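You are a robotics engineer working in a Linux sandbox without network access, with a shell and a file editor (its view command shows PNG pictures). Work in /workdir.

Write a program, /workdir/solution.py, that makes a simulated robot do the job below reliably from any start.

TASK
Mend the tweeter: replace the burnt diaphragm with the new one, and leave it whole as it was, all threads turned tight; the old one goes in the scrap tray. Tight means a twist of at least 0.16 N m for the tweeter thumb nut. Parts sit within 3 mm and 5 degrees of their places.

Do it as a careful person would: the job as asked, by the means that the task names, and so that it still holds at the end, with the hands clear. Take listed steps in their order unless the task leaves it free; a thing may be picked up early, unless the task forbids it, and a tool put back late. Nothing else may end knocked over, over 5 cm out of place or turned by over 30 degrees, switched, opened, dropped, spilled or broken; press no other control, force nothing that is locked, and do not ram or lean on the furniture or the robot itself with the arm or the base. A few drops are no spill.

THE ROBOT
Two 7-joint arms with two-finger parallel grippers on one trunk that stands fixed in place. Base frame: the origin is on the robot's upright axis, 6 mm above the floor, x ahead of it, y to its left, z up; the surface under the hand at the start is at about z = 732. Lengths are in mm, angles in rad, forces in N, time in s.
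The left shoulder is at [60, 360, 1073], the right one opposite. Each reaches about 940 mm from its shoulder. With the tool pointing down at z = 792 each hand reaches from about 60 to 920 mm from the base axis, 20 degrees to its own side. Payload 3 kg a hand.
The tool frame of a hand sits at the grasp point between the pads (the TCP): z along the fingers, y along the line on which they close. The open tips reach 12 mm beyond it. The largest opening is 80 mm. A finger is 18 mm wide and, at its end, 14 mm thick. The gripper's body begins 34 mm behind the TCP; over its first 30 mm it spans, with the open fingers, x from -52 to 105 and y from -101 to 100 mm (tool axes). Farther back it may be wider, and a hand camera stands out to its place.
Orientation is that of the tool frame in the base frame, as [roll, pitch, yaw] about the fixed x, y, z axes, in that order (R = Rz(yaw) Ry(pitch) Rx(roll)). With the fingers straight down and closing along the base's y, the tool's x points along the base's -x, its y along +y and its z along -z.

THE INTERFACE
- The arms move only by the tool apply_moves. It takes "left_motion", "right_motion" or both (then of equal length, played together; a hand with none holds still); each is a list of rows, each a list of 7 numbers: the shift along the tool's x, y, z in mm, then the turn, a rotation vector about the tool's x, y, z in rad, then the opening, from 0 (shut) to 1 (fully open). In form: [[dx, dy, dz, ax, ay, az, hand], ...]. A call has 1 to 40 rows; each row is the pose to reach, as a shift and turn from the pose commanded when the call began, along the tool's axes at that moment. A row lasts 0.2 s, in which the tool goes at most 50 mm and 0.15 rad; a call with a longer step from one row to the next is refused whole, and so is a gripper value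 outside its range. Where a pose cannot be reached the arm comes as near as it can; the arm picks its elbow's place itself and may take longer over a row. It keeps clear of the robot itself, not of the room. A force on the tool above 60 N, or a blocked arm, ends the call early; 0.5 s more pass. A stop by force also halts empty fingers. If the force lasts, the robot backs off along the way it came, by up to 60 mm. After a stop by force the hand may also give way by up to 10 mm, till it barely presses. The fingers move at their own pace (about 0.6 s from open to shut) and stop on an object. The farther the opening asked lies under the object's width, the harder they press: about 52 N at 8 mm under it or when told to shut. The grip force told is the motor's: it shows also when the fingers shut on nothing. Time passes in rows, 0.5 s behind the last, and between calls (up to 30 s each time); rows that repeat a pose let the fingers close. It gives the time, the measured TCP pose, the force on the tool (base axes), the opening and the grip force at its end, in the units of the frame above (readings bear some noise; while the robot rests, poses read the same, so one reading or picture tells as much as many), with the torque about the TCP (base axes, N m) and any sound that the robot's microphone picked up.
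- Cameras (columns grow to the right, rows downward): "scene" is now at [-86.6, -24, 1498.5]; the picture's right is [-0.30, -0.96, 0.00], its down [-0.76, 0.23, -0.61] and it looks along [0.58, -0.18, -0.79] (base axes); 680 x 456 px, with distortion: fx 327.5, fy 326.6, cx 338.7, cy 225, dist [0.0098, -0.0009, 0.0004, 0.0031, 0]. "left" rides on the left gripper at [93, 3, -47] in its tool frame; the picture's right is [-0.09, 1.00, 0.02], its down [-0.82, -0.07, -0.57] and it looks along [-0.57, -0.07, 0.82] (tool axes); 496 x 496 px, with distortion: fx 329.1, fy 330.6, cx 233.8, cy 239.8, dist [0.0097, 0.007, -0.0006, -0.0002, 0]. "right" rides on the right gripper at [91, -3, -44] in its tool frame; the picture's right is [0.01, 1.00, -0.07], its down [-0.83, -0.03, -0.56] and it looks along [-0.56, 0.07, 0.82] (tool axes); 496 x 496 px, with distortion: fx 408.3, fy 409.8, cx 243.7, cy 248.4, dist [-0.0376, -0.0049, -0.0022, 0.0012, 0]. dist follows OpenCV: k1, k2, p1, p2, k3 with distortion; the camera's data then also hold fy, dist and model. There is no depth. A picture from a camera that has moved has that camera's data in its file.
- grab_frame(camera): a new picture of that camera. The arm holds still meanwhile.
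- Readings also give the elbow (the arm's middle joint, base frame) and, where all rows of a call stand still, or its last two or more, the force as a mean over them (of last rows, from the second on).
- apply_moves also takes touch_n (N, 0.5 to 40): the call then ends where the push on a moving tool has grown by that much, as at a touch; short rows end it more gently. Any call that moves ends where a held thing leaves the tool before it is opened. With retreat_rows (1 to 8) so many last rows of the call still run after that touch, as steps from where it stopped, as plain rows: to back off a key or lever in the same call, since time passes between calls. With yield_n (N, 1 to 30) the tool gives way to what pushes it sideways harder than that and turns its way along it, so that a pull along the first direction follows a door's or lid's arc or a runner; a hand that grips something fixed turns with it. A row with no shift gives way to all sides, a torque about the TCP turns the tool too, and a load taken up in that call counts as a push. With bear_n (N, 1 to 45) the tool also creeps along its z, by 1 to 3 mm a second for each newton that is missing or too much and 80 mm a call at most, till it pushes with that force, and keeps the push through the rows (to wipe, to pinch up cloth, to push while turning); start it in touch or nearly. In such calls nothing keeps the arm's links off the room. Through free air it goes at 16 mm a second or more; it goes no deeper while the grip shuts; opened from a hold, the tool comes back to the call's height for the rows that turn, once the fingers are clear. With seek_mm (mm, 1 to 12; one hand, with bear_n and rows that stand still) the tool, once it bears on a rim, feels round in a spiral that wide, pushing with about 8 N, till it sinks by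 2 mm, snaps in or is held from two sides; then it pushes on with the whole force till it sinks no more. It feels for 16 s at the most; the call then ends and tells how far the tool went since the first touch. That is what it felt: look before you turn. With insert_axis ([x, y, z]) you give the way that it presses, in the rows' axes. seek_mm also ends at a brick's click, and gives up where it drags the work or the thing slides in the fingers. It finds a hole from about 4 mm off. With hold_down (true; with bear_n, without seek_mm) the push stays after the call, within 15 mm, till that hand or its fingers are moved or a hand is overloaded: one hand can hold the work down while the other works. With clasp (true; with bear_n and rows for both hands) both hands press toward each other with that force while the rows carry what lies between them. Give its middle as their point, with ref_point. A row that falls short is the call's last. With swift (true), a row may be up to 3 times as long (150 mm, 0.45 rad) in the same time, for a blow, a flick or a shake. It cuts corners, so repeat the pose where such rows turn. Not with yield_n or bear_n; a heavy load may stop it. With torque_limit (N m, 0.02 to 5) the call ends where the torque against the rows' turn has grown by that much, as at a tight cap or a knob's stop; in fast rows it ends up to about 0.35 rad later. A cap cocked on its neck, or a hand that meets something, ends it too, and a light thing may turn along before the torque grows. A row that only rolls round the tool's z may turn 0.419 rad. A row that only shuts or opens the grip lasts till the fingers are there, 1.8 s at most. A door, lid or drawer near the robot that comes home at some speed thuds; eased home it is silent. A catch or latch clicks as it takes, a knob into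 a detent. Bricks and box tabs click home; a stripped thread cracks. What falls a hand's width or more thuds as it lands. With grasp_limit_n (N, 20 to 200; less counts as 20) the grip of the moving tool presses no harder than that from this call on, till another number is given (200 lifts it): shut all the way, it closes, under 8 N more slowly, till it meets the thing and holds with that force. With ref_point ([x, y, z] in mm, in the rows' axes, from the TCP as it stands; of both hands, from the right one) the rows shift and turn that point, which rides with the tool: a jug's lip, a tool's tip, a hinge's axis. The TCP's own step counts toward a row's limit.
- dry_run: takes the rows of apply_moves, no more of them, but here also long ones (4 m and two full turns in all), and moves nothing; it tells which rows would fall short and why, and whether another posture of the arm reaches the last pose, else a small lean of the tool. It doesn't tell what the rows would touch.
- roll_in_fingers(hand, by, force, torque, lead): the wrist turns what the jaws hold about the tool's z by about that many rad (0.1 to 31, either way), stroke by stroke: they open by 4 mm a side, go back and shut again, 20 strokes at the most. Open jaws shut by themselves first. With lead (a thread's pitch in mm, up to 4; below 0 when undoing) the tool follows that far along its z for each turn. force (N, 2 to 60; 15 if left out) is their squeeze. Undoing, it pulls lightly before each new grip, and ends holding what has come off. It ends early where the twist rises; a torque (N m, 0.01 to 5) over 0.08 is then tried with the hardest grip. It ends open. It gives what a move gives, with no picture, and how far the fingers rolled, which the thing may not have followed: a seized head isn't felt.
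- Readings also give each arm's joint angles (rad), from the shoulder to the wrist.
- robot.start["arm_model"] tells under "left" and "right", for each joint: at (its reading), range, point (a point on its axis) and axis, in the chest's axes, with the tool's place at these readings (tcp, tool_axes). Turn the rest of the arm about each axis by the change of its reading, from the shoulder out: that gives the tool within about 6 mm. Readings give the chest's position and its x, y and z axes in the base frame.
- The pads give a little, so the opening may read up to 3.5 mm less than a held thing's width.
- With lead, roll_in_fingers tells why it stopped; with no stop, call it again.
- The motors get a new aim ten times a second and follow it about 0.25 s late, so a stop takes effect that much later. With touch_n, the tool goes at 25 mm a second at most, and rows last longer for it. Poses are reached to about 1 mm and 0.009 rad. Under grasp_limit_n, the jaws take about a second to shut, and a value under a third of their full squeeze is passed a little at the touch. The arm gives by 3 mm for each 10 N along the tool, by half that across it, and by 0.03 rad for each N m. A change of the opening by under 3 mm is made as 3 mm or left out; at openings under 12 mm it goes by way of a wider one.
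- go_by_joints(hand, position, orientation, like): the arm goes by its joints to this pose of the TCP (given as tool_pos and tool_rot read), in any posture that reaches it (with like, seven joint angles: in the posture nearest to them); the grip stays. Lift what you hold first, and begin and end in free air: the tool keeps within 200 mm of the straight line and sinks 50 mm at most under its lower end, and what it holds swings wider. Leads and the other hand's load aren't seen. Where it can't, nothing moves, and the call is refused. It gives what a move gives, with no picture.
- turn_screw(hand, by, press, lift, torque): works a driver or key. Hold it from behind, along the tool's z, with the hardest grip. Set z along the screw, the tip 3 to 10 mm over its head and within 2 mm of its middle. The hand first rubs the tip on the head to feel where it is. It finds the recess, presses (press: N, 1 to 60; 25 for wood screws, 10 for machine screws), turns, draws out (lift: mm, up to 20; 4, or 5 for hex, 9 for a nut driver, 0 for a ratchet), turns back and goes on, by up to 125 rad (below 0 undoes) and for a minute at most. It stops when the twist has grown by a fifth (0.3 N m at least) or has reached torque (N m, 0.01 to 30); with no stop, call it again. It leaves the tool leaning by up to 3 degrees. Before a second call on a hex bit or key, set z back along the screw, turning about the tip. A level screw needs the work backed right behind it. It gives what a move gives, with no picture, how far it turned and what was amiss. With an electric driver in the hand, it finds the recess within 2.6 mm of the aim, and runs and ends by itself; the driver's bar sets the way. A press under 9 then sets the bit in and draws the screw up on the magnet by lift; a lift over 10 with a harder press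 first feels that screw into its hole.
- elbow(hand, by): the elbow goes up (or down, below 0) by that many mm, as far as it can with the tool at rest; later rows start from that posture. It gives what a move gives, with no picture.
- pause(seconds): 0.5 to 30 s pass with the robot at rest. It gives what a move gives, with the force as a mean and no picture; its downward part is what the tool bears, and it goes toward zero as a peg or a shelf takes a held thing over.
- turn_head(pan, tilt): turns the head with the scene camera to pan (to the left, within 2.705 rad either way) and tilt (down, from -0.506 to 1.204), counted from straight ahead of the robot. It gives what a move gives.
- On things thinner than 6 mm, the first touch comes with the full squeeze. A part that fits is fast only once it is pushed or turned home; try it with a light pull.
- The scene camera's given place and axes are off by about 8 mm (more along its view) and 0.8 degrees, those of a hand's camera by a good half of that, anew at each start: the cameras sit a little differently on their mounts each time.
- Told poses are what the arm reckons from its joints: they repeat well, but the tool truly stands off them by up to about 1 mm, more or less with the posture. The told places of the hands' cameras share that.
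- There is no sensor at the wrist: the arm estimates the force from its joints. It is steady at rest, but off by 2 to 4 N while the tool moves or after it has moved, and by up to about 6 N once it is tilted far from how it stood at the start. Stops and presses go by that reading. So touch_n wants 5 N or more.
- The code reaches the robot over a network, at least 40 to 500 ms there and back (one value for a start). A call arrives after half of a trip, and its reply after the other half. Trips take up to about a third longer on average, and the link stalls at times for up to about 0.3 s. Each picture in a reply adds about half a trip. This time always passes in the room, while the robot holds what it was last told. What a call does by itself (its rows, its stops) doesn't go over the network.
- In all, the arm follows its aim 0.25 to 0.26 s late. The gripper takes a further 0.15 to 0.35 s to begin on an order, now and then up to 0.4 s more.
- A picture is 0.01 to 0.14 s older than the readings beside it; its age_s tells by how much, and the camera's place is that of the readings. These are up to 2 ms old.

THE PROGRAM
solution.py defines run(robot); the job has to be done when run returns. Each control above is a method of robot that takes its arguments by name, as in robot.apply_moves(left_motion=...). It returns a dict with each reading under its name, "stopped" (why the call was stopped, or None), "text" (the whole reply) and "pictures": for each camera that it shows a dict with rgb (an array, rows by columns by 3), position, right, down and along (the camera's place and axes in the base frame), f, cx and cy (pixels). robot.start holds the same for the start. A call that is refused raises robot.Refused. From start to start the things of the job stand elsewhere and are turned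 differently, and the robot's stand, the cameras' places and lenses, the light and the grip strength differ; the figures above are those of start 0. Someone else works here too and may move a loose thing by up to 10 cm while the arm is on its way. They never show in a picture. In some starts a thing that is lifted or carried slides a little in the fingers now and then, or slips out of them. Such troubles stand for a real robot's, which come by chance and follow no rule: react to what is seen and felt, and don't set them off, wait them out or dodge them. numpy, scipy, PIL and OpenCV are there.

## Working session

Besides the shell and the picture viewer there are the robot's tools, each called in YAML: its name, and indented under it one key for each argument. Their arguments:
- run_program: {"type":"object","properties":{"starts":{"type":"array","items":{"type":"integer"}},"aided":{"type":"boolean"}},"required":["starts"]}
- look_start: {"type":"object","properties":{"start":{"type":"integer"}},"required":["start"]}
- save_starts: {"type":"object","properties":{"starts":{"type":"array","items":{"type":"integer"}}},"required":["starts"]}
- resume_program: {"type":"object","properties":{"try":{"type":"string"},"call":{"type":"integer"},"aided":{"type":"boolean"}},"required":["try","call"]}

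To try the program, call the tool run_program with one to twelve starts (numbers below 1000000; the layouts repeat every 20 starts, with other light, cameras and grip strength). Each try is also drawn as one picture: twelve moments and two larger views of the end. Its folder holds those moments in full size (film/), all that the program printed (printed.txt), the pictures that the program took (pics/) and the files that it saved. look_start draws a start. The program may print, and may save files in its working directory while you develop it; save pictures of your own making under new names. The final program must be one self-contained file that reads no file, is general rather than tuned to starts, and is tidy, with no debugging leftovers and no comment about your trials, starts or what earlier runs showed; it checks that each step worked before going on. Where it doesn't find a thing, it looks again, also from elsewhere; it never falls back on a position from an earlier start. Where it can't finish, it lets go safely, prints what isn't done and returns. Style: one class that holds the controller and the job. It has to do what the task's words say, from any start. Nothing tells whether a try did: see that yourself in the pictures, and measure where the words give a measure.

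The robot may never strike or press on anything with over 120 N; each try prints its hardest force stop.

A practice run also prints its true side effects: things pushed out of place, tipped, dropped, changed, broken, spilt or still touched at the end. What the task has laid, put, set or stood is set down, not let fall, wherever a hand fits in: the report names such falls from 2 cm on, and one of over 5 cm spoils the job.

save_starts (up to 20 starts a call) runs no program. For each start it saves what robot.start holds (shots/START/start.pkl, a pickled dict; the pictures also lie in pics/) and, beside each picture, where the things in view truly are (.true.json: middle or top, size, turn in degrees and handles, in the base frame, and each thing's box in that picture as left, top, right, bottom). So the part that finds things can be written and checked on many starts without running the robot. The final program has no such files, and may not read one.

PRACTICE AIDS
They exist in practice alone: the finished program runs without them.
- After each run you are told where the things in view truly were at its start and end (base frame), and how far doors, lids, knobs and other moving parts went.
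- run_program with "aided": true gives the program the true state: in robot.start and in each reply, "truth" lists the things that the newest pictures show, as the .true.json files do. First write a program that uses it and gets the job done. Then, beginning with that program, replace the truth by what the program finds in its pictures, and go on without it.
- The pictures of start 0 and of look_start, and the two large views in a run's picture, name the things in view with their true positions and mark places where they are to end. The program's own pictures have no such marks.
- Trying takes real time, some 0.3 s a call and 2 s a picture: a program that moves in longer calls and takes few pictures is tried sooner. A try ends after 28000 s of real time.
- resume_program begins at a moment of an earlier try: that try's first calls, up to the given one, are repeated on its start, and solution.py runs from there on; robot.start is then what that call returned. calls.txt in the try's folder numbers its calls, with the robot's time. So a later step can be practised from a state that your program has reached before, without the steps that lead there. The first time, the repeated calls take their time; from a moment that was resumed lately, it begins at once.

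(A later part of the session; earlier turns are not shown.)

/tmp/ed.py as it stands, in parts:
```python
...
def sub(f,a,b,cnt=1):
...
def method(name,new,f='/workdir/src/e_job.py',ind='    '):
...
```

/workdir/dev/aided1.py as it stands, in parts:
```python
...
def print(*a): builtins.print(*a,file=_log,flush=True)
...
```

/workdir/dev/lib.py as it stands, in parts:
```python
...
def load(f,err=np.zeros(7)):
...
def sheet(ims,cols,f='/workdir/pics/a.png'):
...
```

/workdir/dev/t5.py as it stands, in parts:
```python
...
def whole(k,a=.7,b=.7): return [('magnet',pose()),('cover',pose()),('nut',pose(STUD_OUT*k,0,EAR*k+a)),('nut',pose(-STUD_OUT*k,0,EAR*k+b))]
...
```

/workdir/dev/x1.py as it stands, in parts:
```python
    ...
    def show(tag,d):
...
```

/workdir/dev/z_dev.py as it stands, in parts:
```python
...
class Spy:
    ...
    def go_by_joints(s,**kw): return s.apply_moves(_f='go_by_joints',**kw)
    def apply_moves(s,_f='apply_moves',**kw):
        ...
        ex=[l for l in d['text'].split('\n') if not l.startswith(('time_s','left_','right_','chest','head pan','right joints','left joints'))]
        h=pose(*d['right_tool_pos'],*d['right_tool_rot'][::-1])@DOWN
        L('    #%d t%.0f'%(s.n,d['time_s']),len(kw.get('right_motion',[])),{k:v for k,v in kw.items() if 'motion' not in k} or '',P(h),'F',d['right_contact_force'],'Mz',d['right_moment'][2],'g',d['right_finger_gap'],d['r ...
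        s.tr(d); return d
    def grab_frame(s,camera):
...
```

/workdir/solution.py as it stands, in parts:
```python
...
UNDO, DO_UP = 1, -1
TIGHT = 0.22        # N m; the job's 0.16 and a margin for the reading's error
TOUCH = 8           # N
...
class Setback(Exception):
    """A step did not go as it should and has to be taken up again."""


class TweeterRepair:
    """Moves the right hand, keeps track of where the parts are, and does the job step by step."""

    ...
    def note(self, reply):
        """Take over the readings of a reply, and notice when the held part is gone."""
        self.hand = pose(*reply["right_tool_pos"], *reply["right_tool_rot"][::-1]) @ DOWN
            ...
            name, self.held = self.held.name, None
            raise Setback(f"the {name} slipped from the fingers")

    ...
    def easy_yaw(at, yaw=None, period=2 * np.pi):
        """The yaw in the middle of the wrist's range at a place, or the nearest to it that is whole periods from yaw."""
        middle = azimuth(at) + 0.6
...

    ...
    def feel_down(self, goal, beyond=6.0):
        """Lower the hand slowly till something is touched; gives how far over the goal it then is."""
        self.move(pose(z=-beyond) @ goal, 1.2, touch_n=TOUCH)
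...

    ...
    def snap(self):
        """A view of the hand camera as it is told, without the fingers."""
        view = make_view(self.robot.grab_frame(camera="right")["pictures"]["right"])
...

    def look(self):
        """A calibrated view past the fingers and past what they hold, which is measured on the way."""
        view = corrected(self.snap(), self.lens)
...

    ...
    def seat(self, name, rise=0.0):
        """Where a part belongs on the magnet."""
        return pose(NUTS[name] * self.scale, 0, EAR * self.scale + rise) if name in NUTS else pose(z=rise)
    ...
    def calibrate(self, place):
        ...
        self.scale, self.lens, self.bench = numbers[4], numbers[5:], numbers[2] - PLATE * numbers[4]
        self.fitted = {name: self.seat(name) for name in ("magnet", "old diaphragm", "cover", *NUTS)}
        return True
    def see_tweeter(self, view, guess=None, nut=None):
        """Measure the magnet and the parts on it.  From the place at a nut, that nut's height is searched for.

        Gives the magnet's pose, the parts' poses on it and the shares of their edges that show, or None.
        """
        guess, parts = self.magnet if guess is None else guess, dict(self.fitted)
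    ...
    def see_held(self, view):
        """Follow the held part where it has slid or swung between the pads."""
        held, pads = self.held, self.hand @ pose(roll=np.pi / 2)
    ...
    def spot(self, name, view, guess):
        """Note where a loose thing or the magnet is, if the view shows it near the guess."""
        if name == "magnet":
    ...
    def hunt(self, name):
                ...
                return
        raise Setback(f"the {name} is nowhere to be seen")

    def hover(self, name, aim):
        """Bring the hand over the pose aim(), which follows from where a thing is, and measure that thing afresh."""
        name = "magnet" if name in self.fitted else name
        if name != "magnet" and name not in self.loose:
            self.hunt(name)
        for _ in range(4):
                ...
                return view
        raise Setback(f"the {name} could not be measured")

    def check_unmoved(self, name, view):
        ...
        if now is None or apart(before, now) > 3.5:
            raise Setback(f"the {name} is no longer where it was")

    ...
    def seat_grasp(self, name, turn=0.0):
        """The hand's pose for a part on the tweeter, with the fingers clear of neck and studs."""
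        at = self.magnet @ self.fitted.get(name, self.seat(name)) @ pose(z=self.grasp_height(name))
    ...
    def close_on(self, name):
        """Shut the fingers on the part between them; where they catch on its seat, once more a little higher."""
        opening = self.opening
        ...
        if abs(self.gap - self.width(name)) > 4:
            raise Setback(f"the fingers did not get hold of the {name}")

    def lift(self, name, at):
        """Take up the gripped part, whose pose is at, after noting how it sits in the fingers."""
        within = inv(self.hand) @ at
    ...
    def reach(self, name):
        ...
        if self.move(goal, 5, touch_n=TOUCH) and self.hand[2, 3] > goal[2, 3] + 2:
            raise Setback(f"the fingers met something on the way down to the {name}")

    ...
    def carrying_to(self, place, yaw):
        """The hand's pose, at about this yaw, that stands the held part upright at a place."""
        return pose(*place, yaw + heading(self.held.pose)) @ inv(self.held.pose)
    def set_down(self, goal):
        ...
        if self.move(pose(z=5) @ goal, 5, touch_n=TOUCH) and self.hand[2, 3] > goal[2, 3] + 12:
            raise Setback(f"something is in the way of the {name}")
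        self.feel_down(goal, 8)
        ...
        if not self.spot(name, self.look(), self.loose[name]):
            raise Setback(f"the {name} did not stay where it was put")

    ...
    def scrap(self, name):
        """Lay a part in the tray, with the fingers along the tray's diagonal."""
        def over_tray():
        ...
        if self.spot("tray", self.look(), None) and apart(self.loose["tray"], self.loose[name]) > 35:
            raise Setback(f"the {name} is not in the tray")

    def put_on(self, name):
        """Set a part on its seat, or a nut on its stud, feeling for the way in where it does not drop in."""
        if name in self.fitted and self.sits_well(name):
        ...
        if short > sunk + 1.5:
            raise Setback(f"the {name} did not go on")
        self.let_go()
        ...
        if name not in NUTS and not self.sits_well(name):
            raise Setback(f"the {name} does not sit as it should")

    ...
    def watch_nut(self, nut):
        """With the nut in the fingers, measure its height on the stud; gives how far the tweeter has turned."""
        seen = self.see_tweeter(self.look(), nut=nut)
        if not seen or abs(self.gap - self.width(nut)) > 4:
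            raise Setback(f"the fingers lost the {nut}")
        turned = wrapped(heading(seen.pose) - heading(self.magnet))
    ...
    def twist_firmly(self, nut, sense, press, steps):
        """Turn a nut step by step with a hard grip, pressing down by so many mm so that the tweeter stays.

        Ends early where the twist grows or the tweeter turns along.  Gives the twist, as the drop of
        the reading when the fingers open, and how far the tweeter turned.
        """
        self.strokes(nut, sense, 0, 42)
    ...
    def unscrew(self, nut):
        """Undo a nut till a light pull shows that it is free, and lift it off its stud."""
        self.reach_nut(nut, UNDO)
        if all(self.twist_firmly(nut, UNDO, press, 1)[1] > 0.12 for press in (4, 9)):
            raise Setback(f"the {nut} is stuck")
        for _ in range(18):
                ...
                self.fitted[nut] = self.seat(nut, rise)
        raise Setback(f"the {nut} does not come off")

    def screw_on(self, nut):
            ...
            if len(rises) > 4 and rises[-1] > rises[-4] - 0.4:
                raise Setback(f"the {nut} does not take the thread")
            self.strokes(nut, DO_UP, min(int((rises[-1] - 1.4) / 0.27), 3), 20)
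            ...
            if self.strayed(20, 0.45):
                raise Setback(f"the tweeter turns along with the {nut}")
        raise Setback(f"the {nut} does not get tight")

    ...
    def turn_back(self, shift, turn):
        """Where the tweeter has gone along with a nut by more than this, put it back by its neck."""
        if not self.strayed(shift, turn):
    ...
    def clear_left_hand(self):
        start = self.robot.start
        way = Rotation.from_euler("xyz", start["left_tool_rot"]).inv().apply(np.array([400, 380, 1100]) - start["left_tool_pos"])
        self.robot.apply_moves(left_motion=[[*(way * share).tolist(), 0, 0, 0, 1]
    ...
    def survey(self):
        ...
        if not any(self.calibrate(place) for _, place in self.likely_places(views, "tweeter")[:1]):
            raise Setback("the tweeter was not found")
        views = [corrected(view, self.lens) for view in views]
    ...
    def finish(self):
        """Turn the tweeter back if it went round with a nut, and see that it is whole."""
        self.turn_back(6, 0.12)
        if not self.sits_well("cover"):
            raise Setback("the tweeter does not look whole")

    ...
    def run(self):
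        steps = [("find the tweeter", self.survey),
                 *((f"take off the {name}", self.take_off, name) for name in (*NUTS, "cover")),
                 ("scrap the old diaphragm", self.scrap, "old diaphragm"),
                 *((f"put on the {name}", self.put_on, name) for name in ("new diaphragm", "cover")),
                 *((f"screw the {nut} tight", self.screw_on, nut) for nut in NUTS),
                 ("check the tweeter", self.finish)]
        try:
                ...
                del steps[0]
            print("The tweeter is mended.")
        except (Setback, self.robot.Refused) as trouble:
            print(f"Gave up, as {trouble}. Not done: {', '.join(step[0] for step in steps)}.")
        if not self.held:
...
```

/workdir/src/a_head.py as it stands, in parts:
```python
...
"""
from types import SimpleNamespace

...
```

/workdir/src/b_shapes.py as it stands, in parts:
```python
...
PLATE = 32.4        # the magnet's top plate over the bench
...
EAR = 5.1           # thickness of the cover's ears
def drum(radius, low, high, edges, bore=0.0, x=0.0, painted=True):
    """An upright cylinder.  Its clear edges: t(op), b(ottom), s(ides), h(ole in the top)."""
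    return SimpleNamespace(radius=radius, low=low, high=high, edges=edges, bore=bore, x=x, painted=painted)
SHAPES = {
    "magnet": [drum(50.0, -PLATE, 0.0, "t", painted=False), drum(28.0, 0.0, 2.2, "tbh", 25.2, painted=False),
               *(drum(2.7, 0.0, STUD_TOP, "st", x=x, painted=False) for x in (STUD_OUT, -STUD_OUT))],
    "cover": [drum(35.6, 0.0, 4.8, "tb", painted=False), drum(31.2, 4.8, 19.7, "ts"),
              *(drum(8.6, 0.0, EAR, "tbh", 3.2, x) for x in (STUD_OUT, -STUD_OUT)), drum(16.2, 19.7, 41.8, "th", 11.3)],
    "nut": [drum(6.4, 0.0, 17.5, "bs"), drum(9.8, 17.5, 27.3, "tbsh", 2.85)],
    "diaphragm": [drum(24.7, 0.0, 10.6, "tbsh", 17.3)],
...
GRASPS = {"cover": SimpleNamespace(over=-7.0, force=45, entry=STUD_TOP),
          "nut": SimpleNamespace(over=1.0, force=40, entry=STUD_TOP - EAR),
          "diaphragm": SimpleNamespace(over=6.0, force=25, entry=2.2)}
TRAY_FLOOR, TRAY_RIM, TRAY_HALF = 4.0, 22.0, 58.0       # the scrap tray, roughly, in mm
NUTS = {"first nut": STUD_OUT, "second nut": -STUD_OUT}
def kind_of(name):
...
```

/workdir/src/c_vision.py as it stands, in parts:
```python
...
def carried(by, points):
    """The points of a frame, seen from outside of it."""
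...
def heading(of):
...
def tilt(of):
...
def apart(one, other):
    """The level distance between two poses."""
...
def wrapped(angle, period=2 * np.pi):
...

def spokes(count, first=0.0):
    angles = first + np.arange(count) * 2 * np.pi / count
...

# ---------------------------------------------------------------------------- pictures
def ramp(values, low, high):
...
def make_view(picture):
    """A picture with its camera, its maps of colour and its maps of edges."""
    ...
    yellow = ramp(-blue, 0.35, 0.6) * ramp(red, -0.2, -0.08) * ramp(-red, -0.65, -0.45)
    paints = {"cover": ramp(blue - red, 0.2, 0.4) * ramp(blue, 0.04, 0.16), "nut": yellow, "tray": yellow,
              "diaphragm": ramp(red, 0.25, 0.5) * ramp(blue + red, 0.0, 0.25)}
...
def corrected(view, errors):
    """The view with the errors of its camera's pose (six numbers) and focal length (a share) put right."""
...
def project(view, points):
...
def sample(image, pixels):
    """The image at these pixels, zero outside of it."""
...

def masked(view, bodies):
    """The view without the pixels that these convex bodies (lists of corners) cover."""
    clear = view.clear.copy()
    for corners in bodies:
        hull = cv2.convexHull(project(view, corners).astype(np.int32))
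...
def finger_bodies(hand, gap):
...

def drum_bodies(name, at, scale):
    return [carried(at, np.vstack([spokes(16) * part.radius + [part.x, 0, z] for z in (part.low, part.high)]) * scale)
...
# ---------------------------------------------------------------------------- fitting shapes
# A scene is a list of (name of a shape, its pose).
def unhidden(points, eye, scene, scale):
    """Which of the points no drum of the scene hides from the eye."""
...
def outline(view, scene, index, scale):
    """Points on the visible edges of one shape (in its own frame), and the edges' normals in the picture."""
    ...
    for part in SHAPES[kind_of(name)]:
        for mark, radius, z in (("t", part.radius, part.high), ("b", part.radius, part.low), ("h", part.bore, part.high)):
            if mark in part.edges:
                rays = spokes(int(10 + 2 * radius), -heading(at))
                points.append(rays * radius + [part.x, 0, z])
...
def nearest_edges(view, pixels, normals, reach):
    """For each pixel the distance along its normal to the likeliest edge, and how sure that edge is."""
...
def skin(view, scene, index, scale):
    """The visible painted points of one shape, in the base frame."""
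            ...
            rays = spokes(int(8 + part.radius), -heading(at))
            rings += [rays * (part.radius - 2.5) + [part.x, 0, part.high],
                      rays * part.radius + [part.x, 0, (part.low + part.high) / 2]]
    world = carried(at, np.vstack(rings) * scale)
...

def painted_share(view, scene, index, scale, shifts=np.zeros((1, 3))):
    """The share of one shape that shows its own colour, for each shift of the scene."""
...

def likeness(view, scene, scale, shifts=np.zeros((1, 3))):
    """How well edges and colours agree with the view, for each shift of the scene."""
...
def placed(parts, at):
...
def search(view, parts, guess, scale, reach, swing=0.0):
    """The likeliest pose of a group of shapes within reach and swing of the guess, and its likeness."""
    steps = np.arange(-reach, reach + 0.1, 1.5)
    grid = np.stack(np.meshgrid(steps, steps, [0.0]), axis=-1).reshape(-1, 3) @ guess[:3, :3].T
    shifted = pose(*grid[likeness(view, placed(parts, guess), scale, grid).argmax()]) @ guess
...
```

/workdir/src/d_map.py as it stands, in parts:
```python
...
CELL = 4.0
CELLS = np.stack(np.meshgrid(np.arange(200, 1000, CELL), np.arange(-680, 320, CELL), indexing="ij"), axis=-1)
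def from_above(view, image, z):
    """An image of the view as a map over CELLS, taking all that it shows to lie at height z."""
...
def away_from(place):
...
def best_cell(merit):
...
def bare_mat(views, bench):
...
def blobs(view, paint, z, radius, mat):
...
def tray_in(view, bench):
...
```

```bash
cd /workdir && grep -h -m1 -o "stopped in row 7 (right hand): the force on the tool passed.*" runs/013_start60/calls.txt runs/013_start60/log.txt | cut -c1-300; cd dev; cat > t1.py <<'E'
exec(open('lib.py').read())
ims=[]
for f,name in [('013_start73/x_172','burnt diaphragm'),('013_start73/x_168','burnt diaphragm'),('013_start73/x_146','burnt diaphragm'),('013_start72/x_170','new diaphragm'),('013_start67/x_076','tweeter thumb nut'),('011_start61/x_204','tweeter thumb nut')]:
    fs=sorted(glob.glob('../runs/%s*.pkl'%f[:-3])); f=[x for x in fs if x[-7:-4]>=f[-3:]][0]
    d=pickle.load(open(f,'rb')); st=d['state']; v=load(f,st['lens']); k=st['scale']
    t=max(v.truth[name],key=lambda x:x.get('tilt',0)); c=project(v,t['centre']); h=45*410/norm(v.camera[:3,3]-t['centre'])
    print(f[-22:],c,{a:t[a] for a in t if a not in('name','box')} if not ims else '')
    s=400/(2*h); ims.append(cv2.warpAffine(v.rgb,np.array([[s,0,-(c[0]-h)*s],[0,s,-(c[1]-h)*s]]),(400,400),flags=cv2.INTER_CUBIC))
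sheet(ims,3)
E
python t1.py
```

```text
stopped in row 7 (right hand): the force on the tool passed its limit at 60 N (the readings are from after the stop); the commande ['stops so far: 1, the hardest at 60 N', 'stopped in row 7 (right hand): the force on the tool passed its limit at 60 N (the readings are from after the stop); the comma
/013_start73/x_172.pkl [245.36 348.97] {'centre': [709.0, -195.0, 744.0], 'size': [51.0, 51.0, 15.0], 'yaw': -79.0, 'tilt': 180, 'foot_top_z': [736.0, 751.0]}
/013_start73/x_168.pkl [244.43 200.85] 
/013_start73/x_146.pkl [245.5  348.57] 
/013_start72/x_171.pkl [204.07 377.76] 
/013_start67/x_078.pkl [579.41 242.09] 
/011_start61/x_204.pkl [267.48 308.21] 
```

View /workdir/pics/a.png

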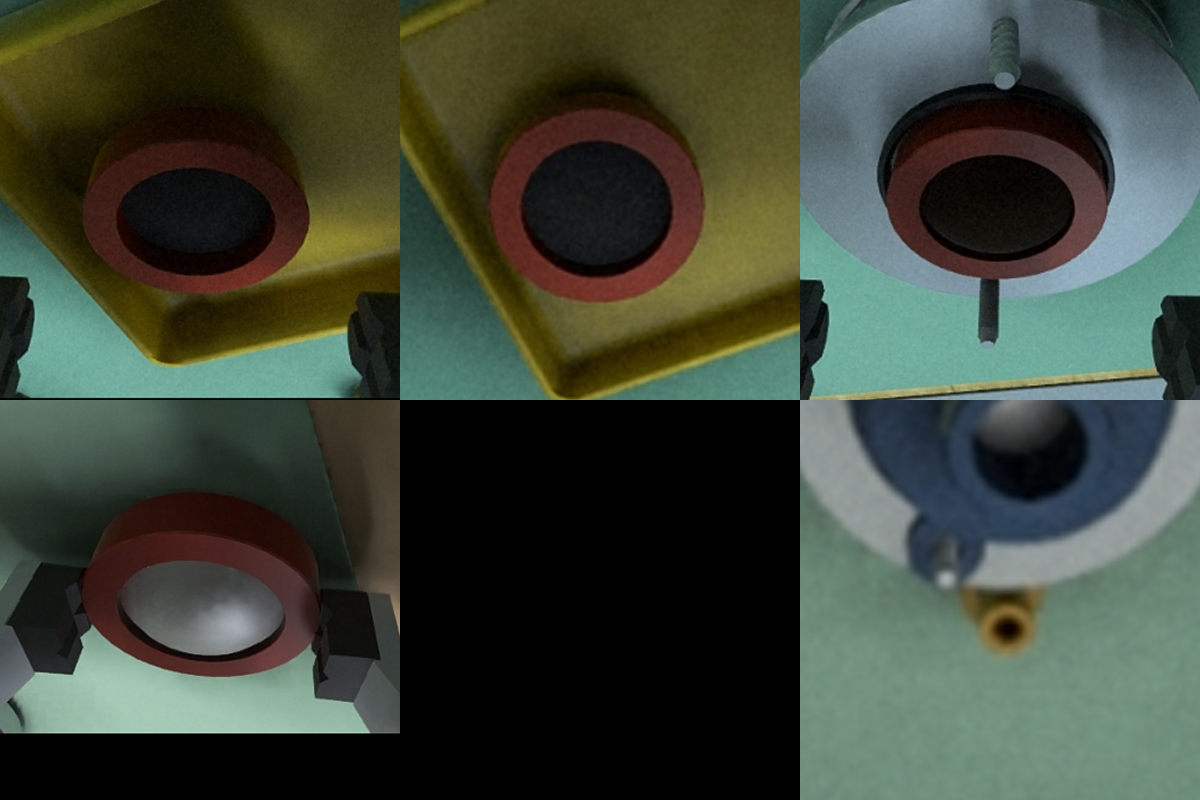

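```bash
cd /workdir && cp -r src src_v1 && cat > /tmp/e2.py <<'E'
exec(open('/workdir/dev/ed.py').read())
sub(B,"h(ole in the top).","h(ole).")
sub(B,'drum(6.4, 0.0, 17.5, "bs")','drum(6.4, 0.0, 17.5, "bsh", 2.85)')
sub(V,'''        for mark, radius, z in (("t", part.radius, part.high), ("b", part.radius, part.low), ("h", part.bore, part.high)):
''','''        for mark, radius, z in (("t", part.radius, part.high), ("b", part.radius, part.low),
                                ("h", part.bore, part.high), ("h", part.bore, part.low)):
''')
sub(V,"# A scene is a list of (name of a shape, its pose).","# A scene is a list of (name of a shape, its pose); \"others\" is one whose shapes only stand in the way.")
method('fit','''
def fit(views, build, spread, others=()):
    """Adjust the numbers of build(numbers) -> (scene, scale), from zero on, till its edges lie on the views'.

    spread tells how large each number may be.  Gives the numbers and, for each shape, the share
    of its edges that was found.
    """
    numbers = np.zeros(len(spread))
    steps = np.diag(spread)[np.flatnonzero(spread)]

    def misses(values):
        scene, scale = build(values)
        return np.concatenate([((project(view, carried(scene[index][1], points * scale)) - goals) * normals).sum(axis=1)
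                               for view, index, points, normals, goals in lines])

    for reach in (7, 4, 3, 2):
        scene, scale = build(numbers)
        lines, marks = [], []
        for view, index in product(views, range(len(scene))):
            points, normals = outline(view, [*scene, *others], index, scale)
            pixels = project(view, carried(scene[index][1], points * scale))
            distance, sure = nearest_edges(view, pixels, normals, reach)
            lines.append((view, index, points, normals, pixels + distance[:, None] * normals))
            marks.append([sure, sample(view.clear, pixels) > 0.99, np.full(len(points), index)])
        sure, shown, owner = np.hstack(marks)
        miss = misses(numbers)
        slopes = np.array([(misses(numbers + 1e-3 * step) - miss) / 1e-3 for step in steps])
        for _ in range(4):
            weighted = slopes * sure * shown / (1 + (miss / (0.3 * reach)) ** 2) / 2
            numbers -= steps.T @ np.linalg.solve(weighted @ slopes.T + np.eye(len(steps)),
                                                 weighted @ miss + steps @ numbers / (steps ** 2).sum(axis=1))
            miss = misses(numbers)
    owned = shown * (owner == np.arange(len(scene))[:, None])
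    return numbers, owned @ ((sure > 0.05) & (np.abs(miss) < 1.4)) / np.maximum(owned.sum(axis=1), 20 * len(views))
''',V,'')
sub(V,'''            rings += [rays * (part.radius - 2.5) + [part.x, 0, part.high],
                      rays * part.radius + [part.x, 0, (part.low + part.high) / 2]]''','''            rings += [rays * (part.radius - 2.5) + [part.x, 0, z] for z in (part.low, part.high)]
            rings.append(rays * part.radius + [part.x, 0, (part.low + part.high) / 2])''')
method('painted_share','''
def painted_share(view, scene, index, scale, shifts=NO_SHIFT):
    """The share of one shape that shows its own colour, for each shift of it."""
    pixels = project(view, skin(view, scene, index, scale) + shifts[:, None])
    if not pixels.size:
        return np.zeros(len(shifts))
    paint, clear = sample(view.paints[kind_of(scene[index][0])], pixels), sample(view.clear, pixels)
    return (paint * clear).sum(axis=1) / np.maximum(clear.sum(axis=1), 0.4 * clear.shape[1])
''',V,'')
method('likeness','''
def likeness(view, scene, scale, shifts=NO_SHIFT, others=()):
    """How well edges and colours agree with the view, for each shift of the scene."""
    edges, colours = [], []
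    for index, (_, at) in enumerate(scene):
        points, normals = outline(view, [*scene, *others], index, scale)
        pixels = project(view, carried(at, points * scale) + shifts[:, None])
        doubled = np.stack([normals[:, 0] ** 2 - normals[:, 1] ** 2, 2 * normals.prod(axis=1)], axis=1)
        edges.append((sample(view.grain, pixels) * doubled).sum(axis=2) * sample(view.clear, pixels))
        colours.append(painted_share(view, [*scene, *others], index, scale, shifts))
    edges = np.hstack(edges)
    return edges.sum(axis=1) / max(edges.shape[1], 50) + 0.4 * np.mean(colours, axis=0)
''',V,'')
sub(V,'''def unhidden(''','''NO_SHIFT = np.zeros((1, 3))


def unhidden(''')
sub(V,'''def spokes(''','''def lattice(xs, ys, zs):
    return np.stack(np.meshgrid(xs, ys, zs, indexing="ij"), axis=-1).reshape(-1, 3)


def spokes(''')
sub(V,"grid = np.stack(np.meshgrid(steps, steps, [0.0]), axis=-1).reshape(-1, 3) @","grid = lattice(steps, steps, [0.0]) @")
sub(V,'''ramp(blue - red, 0.2, 0.4) * ramp(blue, 0.04, 0.16)''','''ramp(blue - red, 0.2, 0.4) * ramp(blue, 0.04, 0.14)''')
method('drum_bodies','''
def bodies(name, at, scale):
    """A thing as convex bodies."""
    if name == "tray":
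        return [carried(at, lattice([-TRAY_HALF, TRAY_HALF], [-TRAY_HALF, TRAY_HALF], [0, TRAY_RIM]))]
    return [carried(at, np.vstack([spokes(16) * part.radius + [part.x, 0, z] for z in (part.low, part.high)]) * scale)
            for part in SHAPES[kind_of(name)]]
''',V,'')
sub(V,'''def masked(view, bodies):''','''def masked(view, blocks):''')
sub(V,"for corners in bodies:","for corners in blocks:")
open(V,'a').write('''

def lump_of_colour(views, name, around, scale, others):
    """The middle of the largest lump of space, over a point of the bench, that has a part's colour from all sides."""
    steps = np.arange(-120, 121, 4.0)
    points = lattice(steps, steps, np.arange(2, 110, 4.0)) + around
    votes = np.zeros(len(points))
    for view in views:
        pixels = project(view, points)
        painted = sample(cv2.GaussianBlur(view.paints[kind_of(name)], (0, 0), 2), pixels) > 0.25
        seen = (sample(view.clear, pixels) > 0.99) & unhidden(points, view.camera[:3, 3], others, scale)
        votes += seen * np.where(painted, 1, -1)
    lumps, count = ndimage.label((votes > 1).reshape(len(steps), len(steps), -1), np.ones((3, 3, 3)))
    if not count:
        return None
    return points[lumps.ravel() == 1 + np.bincount(lumps.ravel(), votes ** 3)[1:].argmax()].mean(axis=0)


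def locate(views, name, middles, scale, others):
    """The pose of a part that lies in any way with its middle near one of these points, or None."""
    foot = pose(z=-MIDDLES[kind_of(name)] * scale)

    def merit(at, shifts=NO_SHIFT):
        return sum(likeness(view, [(name, at @ foot)], scale, shifts, others) for view in views)

    rough, fine, centre = [], [], middles.mean(axis=0)
    for pitch in np.linspace(0, np.pi, 13):
        for yaw in np.linspace(0, 2 * np.pi, int(22 * np.sin(pitch)) + 1, endpoint=False):
            merits = merit(pose(*centre, yaw, pitch), middles - centre)
            rough.append((merits.max(), pose(*middles[merits.argmax()], yaw, pitch)))
    for _, at in sorted(rough, key=lambda trial: -trial[0])[:12]:
        for _ in range(2):
            if name == "cover":
                at = max((at @ pose(yaw=spin) for spin in np.arange(0, np.pi, 0.06)), key=merit)
            numbers, shares = fit(views, lambda n: ([(name, at @ pose(*n) @ foot)], scale),
                                  [3, 3, 3, 0.1 * (name == "cover"), 0.15, 0.15], others)
            at = at @ pose(*numbers)
        fine.append((merit(at)[0], shares[0], at @ foot))
    _, share, at = max(fine, key=lambda trial: trial[0])
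    paint = np.median([painted_share(view, [(name, at), *others], 0, scale) for view in views])
    return at if share > 0.6 and paint > 0.3 else None


def shiny_side(views, at, scale):
    """Of a diaphragm's face that the views show best: whether it is the top of this pose, and whether it is bright."""
    middle = at @ pose(z=MIDDLES["diaphragm"] * scale)
    eyes = [carried(inv(middle), view.camera[:3, 3]) for view in views]
    view, eye = max(zip(views, eyes), key=lambda pair: abs(pair[1][2]) / norm(pair[1]))
    face = middle @ pose(z=np.sign(eye[2]) * MIDDLES["diaphragm"] * scale)
    dome, rim = (np.median(sample(view.logs, project(view, carried(face, spokes(24) * radius * scale))), axis=0)
                 for radius in (7, 21))
    return eye[2] > 0, dome[1] > rim[0] - 0.6
''')
sub(B,"TRAY_FLOOR, TRAY_RIM",'MIDDLES = {"cover": 16.0, "nut": 16.0, "diaphragm": 5.3}     # of a part\'s bulk, over its foot\nTRAY_FLOOR, TRAY_RIM')
sub('/workdir/src/a_head.py',"from types","from itertools import product\nfrom types")
E
python /tmp/e2.py && cat > src/e_job.py <<'E'


# ---------------------------------------------------------------------------- the hand
# The "hand" frame is the tool frame turned upright: z up when the fingers point down, y along the
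# line on which they close, x away from the camera.
DOWN = np.diag([-1.0, 1.0, -1.0, 1.0])
SHOULDER = np.array([60.0, -360.0])
PALM = np.vstack([lattice(np.linspace(-45, 52, 13), np.linspace(-101, 101, 25), [34]),
                  lattice(np.linspace(-110, -45, 9), np.linspace(-25, 25, 7), [28]),
                  lattice([52], np.linspace(-101, 101, 13), np.linspace(50, 110, 5)),
                  lattice([75], np.linspace(-60, 60, 5), np.linspace(130, 280, 6))])


def fingertips(opening):
    return lattice(np.linspace(-9, 9, 5), np.linspace(-1, 1, 21) * (opening / 2 + 16), [-12])


def lowest(hand, points):
    return carried(hand, points)[:, 2].min()


def azimuth(at):
    x, y = at[:2, 3] - SHOULDER
    return np.arctan2(y, x)


def easy_yaw(at, yaw=None, period=2 * np.pi):
    """The yaw in the middle of the wrist's range at a place, or the nearest to it that is whole periods from yaw."""
    middle = azimuth(at) + 0.7
    return middle if yaw is None else middle + wrapped(yaw - middle, period)


def wrist_strain(hand):
    """About how far the last joint is from the middle of its range; leaning sideways turns it too."""
    lean_left = hand[:2, 2] @ [-np.sin(azimuth(hand)), np.cos(azimuth(hand))]
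    return abs(wrapped(heading(hand) - easy_yaw(hand)) - 1.6 * lean_left)


# ---------------------------------------------------------------------------- the controller and the job
TRAVEL = 125.0      # height of the empty hand over the plate, for moving about and looking
CARRY = 70.0        # height of a carried part's foot over the plate
STROKE = 1.6        # how far the fingers can turn a nut and stay clear of the cover's neck
UNDO, DO_UP = 1, -1
TIGHT = 0.21        # N m; the job's 0.16 and a margin for the reading's error
TOUCH = 8           # N


class Setback(Exception):
    """A step did not go as it should and has to be taken up again."""


class TweeterRepair:
    """Moves the right hand, keeps track of where the parts are, and does the job step by step."""

    def __init__(self, robot):
        self.robot = robot
        self.opening = 80.0                     # asked of the fingers
        self.lens = np.zeros(7)                 # errors of the hand camera
        self.scale, self.bench = 1.1, 735.0     # first guesses, till they are measured
        self.mat = None                         # the cells of the work mat
        self.magnet = self.home = None          # pose of the magnet's plate: now, and as it was found
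        self.seen = None                        # the latest measurement of the tweeter
        self.fitted = {}                        # parts on the magnet, with their poses on it
        self.loose = {}                         # other things, with their poses
        self.dropped = {}                       # parts that fell, with the places over which they did
        self.misses = []                        # grasps that did not work
        self.held = None                        # the part in the fingers
        self.note(robot.start)

    # ------------------------------------------------------------------------ moving
    def note(self, reply):
        """Take over the readings of a reply, and notice when the held part is gone."""
        self.hand = pose(*reply["right_tool_pos"], *reply["right_tool_rot"][::-1]) @ DOWN
        self.gap, self.joints = reply["right_finger_gap"], reply["right_joint angles"]
        self.twist = reply["right_moment"][2]
        if self.held and (self.gap < self.held.gap - 5 or "left the tool" in (reply["stopped"] or "")):
            name, self.held = self.held.name, None
            self.dropped[name] = self.hand[:2, 3]
            raise Setback(f"the {name} slipped from the fingers")

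    def play(self, poses, openings=None, **options):
        """One call through poses that count from the hand's present one.  Tells whether a touch ended it."""
        openings = openings or [self.opening] * len(poses)
        tools = [DOWN @ at @ DOWN for at in poses]
        rows = [[*at[:3, 3], *Rotation.from_matrix(at[:3, :3]).as_rotvec(), min(opening / 80, 1)]
                for at, opening in zip(tools, openings)]
        reply = self.robot.apply_moves(right_motion=np.array(rows).tolist(), **options)
        self.opening = openings[-1]
        self.note(reply)
        if reply["stopped"] and not {"touch_n", "seek_mm"} & set(options):
            raise Setback(f"the arm was {reply['stopped']}")
        return bool(reply["stopped"])

    def move(self, goal, step=30.0, **options):
        """Take the hand to a pose in a straight line, by so many mm a row.  Tells whether a touch stopped it."""
        ends = []
        for at in (self.hand, goal):
            roll, pitch, yaw = Rotation.from_matrix(at[:3, :3]).as_euler("xyz")
            ends.append(np.array([*at[:3, 3], easy_yaw(at, yaw), pitch, roll]))
        way = ends[1] - ends[0]
        count = int(max(norm(way[:3]) / step, np.abs(way[3:]).sum() / 0.14)) + 1
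        path = [pose(*numbers) for numbers in np.linspace(*ends, count + 1)]
        rows = 5 if step > 10 else 40
        for first in range(0, count, rows):
            start, *rest = path[first:first + rows + 1]
            if step > 10:
                self.tuck_elbow(start, rest[-1])
            if self.play([inv(start) @ at for at in rest], **options):
                return True
        return False

    def tuck_elbow(self, at, toward):
        """Left to itself the elbow wanders outward, where a wall may be: in free air, bring it back in."""
        first, second, _, fourth, _, sixth, seventh = self.joints
        stretch = norm(toward[:2, 3] - SHOULDER) - 0.55 * (toward[2, 3] - 900)
        wanted = max(azimuth(toward), 0) * ramp(stretch, 400, 550)
        if abs(first - wanted) > 0.3 and at[2, 3] > self.aloft(at)[2, 3] - 8 and tilt(at) < 0.3:
            with suppress(self.robot.Refused):
                self.note(self.robot.go_by_joints(
                    hand="right", position=at[:3, 3].tolist(),
                    orientation=Rotation.from_matrix((at @ DOWN)[:3, :3]).as_euler("xyz").tolist(),
                    like=[float(angle) for angle in (wanted, second, azimuth(at) - wanted, fourth, 0, sixth, seventh)]))

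    def grip(self, opening, **options):
        self.play([pose()] * 2, [opening] * 2, **options)

    def aloft(self, at):
        """The upright pose at the height for moving about, over this one.  The tray shows only from high up."""
        low = self.held and self.held.name != "old diaphragm"
        height = CARRY + self.grasp_height(self.held.name) if low else TRAVEL
        return pose(*at[:2, 3], self.bench + PLATE * self.scale + height, heading(at))

    def rise(self):
        climb = self.aloft(self.hand)[2, 3] - self.hand[2, 3]
        if climb > 5:
            self.move(pose(z=climb) @ self.hand, 20)

    def travel(self, over):
        self.rise()
        self.move(self.aloft(over))

    def sink(self, goal, short):
        """Take on the goal's lean up in the air, then go down till so many mm over it."""
        self.move(pose(z=self.aloft(goal)[2, 3] - goal[2, 3]) @ goal)
        self.move(pose(z=short) @ goal, 20)

    def feel_down(self, goal, beyond):
        """Lower the hand slowly till something is touched; gives how far over the goal it then is."""
        self.move(pose(z=-beyond) @ goal, 0.7, touch_n=TOUCH)
        return self.hand[2, 3] - goal[2, 3]

    def let_go(self):
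        self.held = None
        if self.opening == 0:
            self.grip(self.gap + 9)

    # ------------------------------------------------------------------------ room on the bench
    def things(self, without=None):
        return [(name, at) for name, at in [*placed(self.fitted, self.magnet), *self.loose.items()] if name != without]

    def heights(self, without):
        """A map of how high things stand over the bench.  Behind and beside the mat a slope is assumed."""
        columns = self.mat.any(axis=0)
        behind_front = np.maximum.accumulate(self.mat | ~columns, axis=0)
        heights = 1.7 * CELL * ndimage.distance_transform_edt(~self.mat) * behind_front
        open_side = ~np.maximum.accumulate(columns[::-1])[::-1]
        heights[:, open_side] = np.minimum(heights[:, open_side] / 3, 60)
        for name, at in self.things(without):
            if name == "tray":
                out = np.abs((CELLS - at[:2, 3]) @ at[:2, :2]).max(axis=-1)
                heights = np.where(out < TRAY_HALF, np.where(out < TRAY_HALF - 12, TRAY_FLOOR, TRAY_RIM), heights)
                continue
            for corners in bodies(name, at, self.scale):
                middle = corners.mean(axis=0)
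                covered = away_from(middle) < norm((corners - middle)[:, :2], axis=1).max() + 1
                heights = np.maximum(heights, covered * (corners[:, 2].max() - self.bench))
        return heights

    def roomiest(self, hands, costs, opening, name):
        """Of these poses of the hand at a part, the one that keeps best clear of other things, at a low cost."""
        points = np.array([carried(hand, np.vstack([PALM, fingertips(opening)])) for hand in hands])
        cells = np.moveaxis((points[..., :2] - CELLS[0, 0]) / CELL, -1, 0)
        heights, merits = self.heights(name), -np.array(costs, float)
        for margin, weight in ((1, 1.0), (5, 0.15), (9, 0.05)):
            below = ndimage.map_coordinates(ndimage.maximum_filter(heights, margin), cells, order=0, mode="nearest")
            merits += weight * np.where(below > 8, points[..., 2] - self.bench - below, 8).min(axis=1, initial=8)
        return hands[merits.argmax()]

    def parking_merits(self, name):
        """A map of how good a place is for a part: with bare mat all round, and handy."""
        room = CELL * ndimage.distance_transform_edt(self.mat & (self.heights(name) == 0))
        from_front = CELL * np.cumsum(self.mat, axis=0)
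        handy = (-0.15 * np.abs(away_from(self.magnet[:3, 3]) - 190) + 0.1 * np.minimum(from_front, 200)
                 - 0.5 * np.maximum(np.abs(away_from(SHOULDER) - 540) - 190, 0)
                 - 0.5 * np.maximum(SHOULDER[1] + 90 - CELLS[..., 1], 0))
        if name == "cover":
            return np.minimum(room, 100) + handy - 500 * (room < 65)
        if "cover" in self.fitted:
            room = np.minimum(room, away_from(best_cell(np.minimum(room, 100) + handy)) - 55)
        return np.minimum(room, 70) + handy - 500 * (room < 45)

    def parking_pose(self):
        """The hand's pose that puts the held part on a free place, as upright as the bench lets the hand lean."""
        name, leans = self.held.name, []
        for pitch in np.arange(-0.4, 1.21, 0.02):
            hand = pose(pitch=pitch)
            corners = np.vstack(bodies(name, hand @ self.held.pose, self.scale))
            foot = corners[:, 2].min()
            drop = max(foot + 2 - lowest(hand, np.vstack([PALM, fingertips(0)])), 0)
            if drop < 7:
                leans.append((tilt(hand @ self.held.pose) + 0.01 * drop,
                              pose(-corners[:, 0].mean(), 0, self.bench + drop - foot) @ hand))
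        hand = min(leans, key=lambda lean: lean[0])[1]
        turns = (0, -0.8, 0.8, 1.6) if tilt(self.held.pose) < 0.4 else (1.2, 0.8, 0.4)
        merits, places = self.parking_merits(name)[::4, ::4].ravel(), CELLS[::4, ::4].reshape(-1, 2)
        choices = list(product(np.argsort(-merits)[:150], enumerate(turns)))
        return self.roomiest(
            [pose(*places[index], 0, easy_yaw(pose(*places[index])) + turn) @ hand for index, (_, turn) in choices],
            [0.2 * rank - 0.1 * merits[index] for index, (rank, _) in choices], self.width(name) + 14, name)

    # ------------------------------------------------------------------------ seeing
    def snap(self):
        """A view of the hand camera as it is told, without the fingers."""
        view = make_view(self.robot.grab_frame(camera="right")["pictures"]["right"])
        view.clear = masked(corrected(view, self.lens), finger_bodies(self.hand, self.gap)).clear
        return view

    def look(self):
        """A calibrated view past the fingers and past what they hold, which is measured on the way."""
        view = corrected(self.snap(), self.lens)
        if not self.held:
            return view
        self.see_held(view)
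        return masked(view, bodies(self.held.name, self.hand @ self.held.pose, 1.03 * self.scale))

    def sweep(self, sideways):
        """Take the hand across the mat, high up, looking ahead or sideways; yields at each place from which to look."""
        cells = CELLS[self.mat]
        x, y = min(np.percentile(cells[:, 0], 55 if sideways else 30), 660), cells[:, 1].mean()
        self.rise()
        for aside in (-130, 0, 150):
            self.move(pose(x, max(y + aside, SHOULDER[1] + 60), self.bench + 340, 1.5 * sideways, 0.25), 40)
            yield

    def seat(self, name, rise=0.0):
        """Where a part belongs on the magnet."""
        return pose(NUTS[name] * self.scale, 0, EAR * self.scale + rise) if name in NUTS else pose(z=rise)

    def rise_of(self, name):
        return self.fitted[name][2, 3] - self.seat(name)[2, 3]

    def calibrate(self, place):
        """Look at the tweeter from several sides, to learn its pose and scale, the bench and the camera's errors."""
        at, views, seen = pose(*place, self.bench + PLATE * self.scale), [], []
        for yaw, *stand in ((0, -70, 0, 230, 0, 0), (-0.3, -58, 0, 120, 0, -0.4), (0, 25, 45, 135, 0, 0),
                            (0.4, 13, -30, 135, 0, 0.25), (2.6, 0, 30, 125, 0, 0), (1.3, -45, -20, 100, 0, 0)):
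            self.move(pose(*at[:3, 3], yaw) @ pose(*stand))
            views.append(self.snap())
            seen.append(whole_tweeter(views[-1], at, 0.2 if seen else np.pi / 2))
            if not seen[-1]:
                return False
            at = seen[-1][0]
        marks = np.vstack([spokes(4) * 50, [[0, 0, 42]]])
        prior = np.array([*at[:3, 3], heading(at), seen[0][1], *np.zeros(7)])
        spread = np.array([20, 20, 20, 0.2, 0.2, 4, 4, 4, 0.008, 0.008, 0.008, 0.01])

        def misses(values):
            points = carried(pose(*values[:4]), marks * values[4])
            pixels = np.array([project(corrected(view, values[5:]), points) for view in views])
            return np.concatenate([(pixels - goals).ravel(), (values - prior) / spread])

        numbers = prior
        for _ in range(2):
            better = [corrected(view, numbers[5:]) for view in views]
            if numbers is not prior:
                seen = [whole_tweeter(view, pose(*numbers[:4]), 0) for view in better]
            if not all(seen):
                return False
            goals = [project(view, carried(at, marks * scale)) for view, (at, scale) in zip(better, seen)]
            numbers = least_squares(misses, numbers, x_scale=spread).x
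        if misses(numbers).std() > 1.5:
            return False
        self.magnet = self.home = pose(*numbers[:4])
        self.scale, self.lens, self.bench = numbers[4], numbers[5:], numbers[2] - PLATE * numbers[4]
        self.fitted = {name: self.seat(name) for name in ("magnet", "old diaphragm", "cover", *NUTS)}
        return True

    def see_tweeter(self, view, guess=None, nut=None):
        """Measure the magnet and the parts on it.  From the place at a nut, that nut's height is searched for.

        Gives the magnet's pose, the parts' poses on it and the shares of their edges that show, or None.
        """
        guess, parts = self.magnet if guess is None else guess, dict(self.fitted)
        at, _ = search(view, parts, guess, self.scale, 30)
        at, _ = search(view, parts, at, self.scale, 1.5, min(0.3 + apart(at, self.magnet) / 10, np.pi))
        if nut:
            rises = np.arange(-1, 18, 0.4)
            merits = likeness(view, [(nut, at @ self.seat(nut))], self.scale, rises[:, None] * [0, 0, 1])
            parts[nut] = self.seat(nut, rises[merits.argmax()])
        slack = {"magnet": [0, 0, 0], "cover": [0.3, 0.3, 0], "diaphragm": [1, 1, 0], "nut": [0.1, 0.1, 1]}
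        spread = np.concatenate([[2, 2, 1, 0.03, 0.005, 0.005] if nut else [2, 2, 0, 0.03, 0, 0],
                                 *(slack[kind_of(name)] for name in parts)])

        def shifted(numbers):
            return {name: parts[name] @ pose(*shift) for name, shift in zip(parts, numbers[6:].reshape(-1, 3))}

        numbers, shares = fit([view], lambda n: (placed(shifted(n), at @ pose(*n[:6])), self.scale), spread)
        shares = dict(zip(parts, shares))
        if shares["magnet"] + shares.get("cover", shares["magnet"]) < 1.1:
            return None
        at = at @ pose(*numbers[:6])
        return SimpleNamespace(pose=pose(*at[:2, 3], guess[2, 3], heading(at)), parts=shifted(numbers), shares=shares)

    def in_the_way(self, name):
        return [(other, at) for other, at in self.things(name) if other != "tray"]

    def see_loose(self, view, name, guess):
        """The pose of a loose thing that lies as the guess does and near it, or None."""
        if name == "tray":
            return tray_in(view, self.bench)
        level, others = pose(*guess[:3, 3]), self.in_the_way(name)
        parts = {name: inv(level) @ guess}
        level, _ = search(view, parts, level, self.scale, 27, np.pi / 2 if name == "cover" else 0)
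        numbers, shares = fit([view], lambda n: (placed(parts, level @ pose(*n)), self.scale),
                              [2, 2, 0, 0.05 * (name == "cover")], others)
        scene = placed(parts, level @ pose(*numbers))
        if shares[0] < (0.72 if name in NUTS else 0.6) or painted_share(view, scene + others, 0, self.scale)[0] < 0.25:
            return None
        return scene[0][1]

    def see_held(self, view):
        """Follow the held part where it has slid or swung between the pads."""
        held, pads = self.held, self.hand @ pose(roll=np.pi / 2)
        parts = {held.name: pose(roll=-np.pi / 2) @ held.pose}
        for reach, swing in ((12, 0.5), (4.5, 0.12)):
            pads, _ = search(view, parts, pads, held.scale, reach, swing)
        numbers, shares = fit([view], lambda n: (placed(parts, pads @ pose(*n)), held.scale),
                              [2, 2, 0.3, 0.05, 0.03 * (held.name == "cover"), 0])
        now = inv(self.hand) @ pads @ pose(*numbers) @ parts[held.name]
        change = inv(held.pose) @ now
        if shares[0] > 0.55 and (norm(change[:3, 3]) > 0.8 or tilt(change) > 0.03 or abs(heading(change)) > 0.015):
            held.pose = now

    def without_lookalikes(self, view, name):
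        """The view without the other things that have this one's colour."""
        kinds = (kind_of(name), "tray") if name in NUTS else (kind_of(name),)
        return masked(view, [1.1 * corners - 0.1 * corners.mean(axis=0) for other, at in self.things(name)
                             if kind_of(other) in kinds for corners in bodies(other, at, self.scale)])

    def likely_places(self, views, name):
        """Where the views show the colour of a thing (of the magnet: edges), as (view, place), the likeliest first."""
        kind, found = kind_of(name), []
        z, radius = self.scale * np.array({"tweeter": (55, 32), "magnet": (25, 50), "cover": (15, 32), "tray": (10, 45),
                                           "diaphragm": (8, 25), "nut": (14, 11)}[kind])
        for view in views:
            paints = {**view.paints, "tweeter": view.paints["cover"], "magnet": ramp(norm(view.grain, axis=-1), 0.05, 0.3)}
            found += [(merit, view, place) for merit, place in blobs(view, paints[kind], self.bench + z, radius, self.mat)]
        return [(view, place) for _, view, place in sorted(found, key=lambda entry: -entry[0])]

    def spot(self, name, view, guess):
        """Note where a loose thing or the magnet is, if the view shows it near the guess."""
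        if name == "magnet":
            seen = self.see_tweeter(view, guess)
            if seen:
                if apart(seen.pose, self.magnet) > 20:      # not the hand's doing, so that is its place now
                    self.home = seen.pose
                self.magnet, self.seen = seen.pose, seen
                self.fitted.update({nut: self.seat(nut, seen.parts[nut][2, 3] - EAR * self.scale)
                                    for nut in NUTS if seen.shares.get(nut, 0) > 0.5})
            return bool(seen)
        at = self.see_loose(view, name, guess)
        if at is None or any(apart(at, there) < 12 for other, there in self.things(name) if kind_of(other) == kind_of(name)):
            return False
        self.loose[name] = at
        return True

    def spot_anywhere(self, name, views):
        level = pose(z=self.magnet[2, 3], yaw=heading(self.magnet)) if name == "magnet" else pose(z=self.bench)
        return any(self.spot(name, view, pose(*place) @ level) for view, place in self.likely_places(views, name))

    def inspect(self, name, place):
        """Look round a place from three sides for a part that may lie in any way, and note its pose."""
        inland = CELL * ndimage.distance_transform_edt(self.mat) > 45
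        over, views = pose(*best_cell(1000 * inland - away_from(place))), []
        self.rise()
        self.opening = 80.0
        for turn in (-1.2, 0.0, 1.2):
            self.move(self.aloft(over @ pose(yaw=easy_yaw(over) + turn)) @ pose(x=-15, z=45))
            views.append(self.look())
        others, steps = self.in_the_way(name), np.arange(-9, 10, 3.0)
        plain = [self.without_lookalikes(view, name) for view in views]
        middle = lump_of_colour(plain, name, [*place, self.bench], self.scale, others)
        at = None if middle is None else locate(views, name, middle + lattice(steps, steps, steps), self.scale, others)
        if at is None and name in NUTS and "tray" in self.loose and apart(self.loose["tray"], pose(*place)) < 60:
            steps = np.arange(-45, 46, 3.0)
            floor = carried(self.loose["tray"], lattice(steps, steps, TRAY_FLOOR + np.array([9, 13, 17])))
            at = locate(views, name, floor, self.scale, others)
        if at is None:
            return False
        if kind_of(name) == "diaphragm":
            top, bright = shiny_side(views, at, self.scale)
            if bright and name == "old diaphragm":
                return False
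            if top != bright if name == "new diaphragm" else at[2, 2] < 0:
                at = at @ pose(z=2 * MIDDLES["diaphragm"] * self.scale, pitch=np.pi)
        self.loose[name] = at
        return True

    def hunt(self, name):
        """Search for a thing: where it fell, if it did, and then all over the mat, from two sides."""
        self.loose.pop(name, None)
        if name in self.dropped and self.inspect(name, self.dropped.pop(name)):
            return
        for sideways in (False, True):
            views = [self.without_lookalikes(self.look(), name) for _ in self.sweep(sideways)]
            if name in ("magnet", "tray"):
                if self.spot_anywhere(name, views):
                    return
                continue
            places = []
            for _, place in self.likely_places(views, name):
                if len(places) < 3 and all(norm(place - other) > 50 for other in places):
                    places.append(place)
            if name in NUTS and "tray" in self.loose:
                places.insert(1, self.loose["tray"][:2, 3])
            if any(self.inspect(name, place) for place in places):
                return
        raise Setback(f"the {name} is nowhere to be seen")

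    def hover(self, name, aim):
        """Bring the hand over the pose aim(), which follows from where a thing is, and measure that thing afresh.

        Tells whether it shows from there; a part that was just inspected from three sides need not.
        """
        name = "magnet" if name in self.fitted else name
        found = name == "magnet" or name in self.loose
        for _ in range(4):
            hunted = not found
            if hunted:
                self.hunt(name)
            self.travel(aim())
            found = self.spot(name, self.look(), self.loose.get(name, self.magnet))
            if found and apart(aim(), self.hand) < 10 or hunted and name not in ("magnet", "tray"):
                return found
        raise Setback(f"the {name} could not be measured")

    def check_unmoved(self, name):
        """A last look from close by, before the hand goes in."""
        if name in self.fitted:
            seen = self.see_tweeter(self.look())
            before, now = self.magnet, seen.pose if seen else None
        else:
            before, now = self.loose[name], self.see_loose(self.look(), name, self.loose[name])
        if now is None or apart(before, now) > 3.5:
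            self.loose.pop(name, None)
            raise Setback(f"the {name} is no longer where it was")

    # ------------------------------------------------------------------------ taking and putting
    def width(self, name):
        return 2 * SHAPES[kind_of(name)][-1].radius * self.scale

    def grasp_height(self, name):
        return SHAPES[kind_of(name)][-1].high * self.scale + GRASPS[kind_of(name)].over

    def seat_grasp(self, name, turn=0.0):
        """The hand's pose for a part on the tweeter, with the fingers clear of neck and studs."""
        at = self.magnet @ self.fitted.get(name, self.seat(name)) @ pose(z=self.grasp_height(name))
        across = np.pi / 2 if name == "cover" else 0
        usual = easy_yaw(self.home, heading(self.home) + across, np.pi)
        return pose(*at[:3, 3], usual + wrapped(heading(self.magnet) + across - usual, np.pi) + turn)

    def loose_grasp(self, name):
        """The hand's pose for a loose part, however it lies: across its topmost drum, as nearly along it as can be.

        If there is room, the cover's ears point along the fingers' line, where the camera sees both.
        """
        at, top = self.loose[name], SHAPES[kind_of(name)][-1]
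        middle, opening = (top.low + top.high) / 2 * self.scale, self.width(name) + 14
        floor = np.vstack(bodies(name, at, self.scale))[:, 2].min()
        first = np.arctan2(at[2, 1], at[2, 0]) if tilt(at) > 0.1 else 0.0
        hands, costs = [], []
        for spin, lean in product(first + np.arange(24) * np.pi / 12, np.arange(-18, 30) * np.pi / 24):
            hand = at @ pose(z=middle, yaw=spin, pitch=lean) @ pose(z=9 if lean else self.grasp_height(name) - middle)
            if tilt(hand) < 0.42 and wrist_strain(hand) < 2.6:
                short = max(floor + 1.5 - lowest(hand, fingertips(opening)), self.bench + 3 - lowest(hand, PALM), 0)
                repeats = sum(apart(hand, miss) < 12 and abs(heading(inv(miss) @ hand)) < 0.4 for miss in self.misses)
                hands.append(pose(z=short) @ hand)
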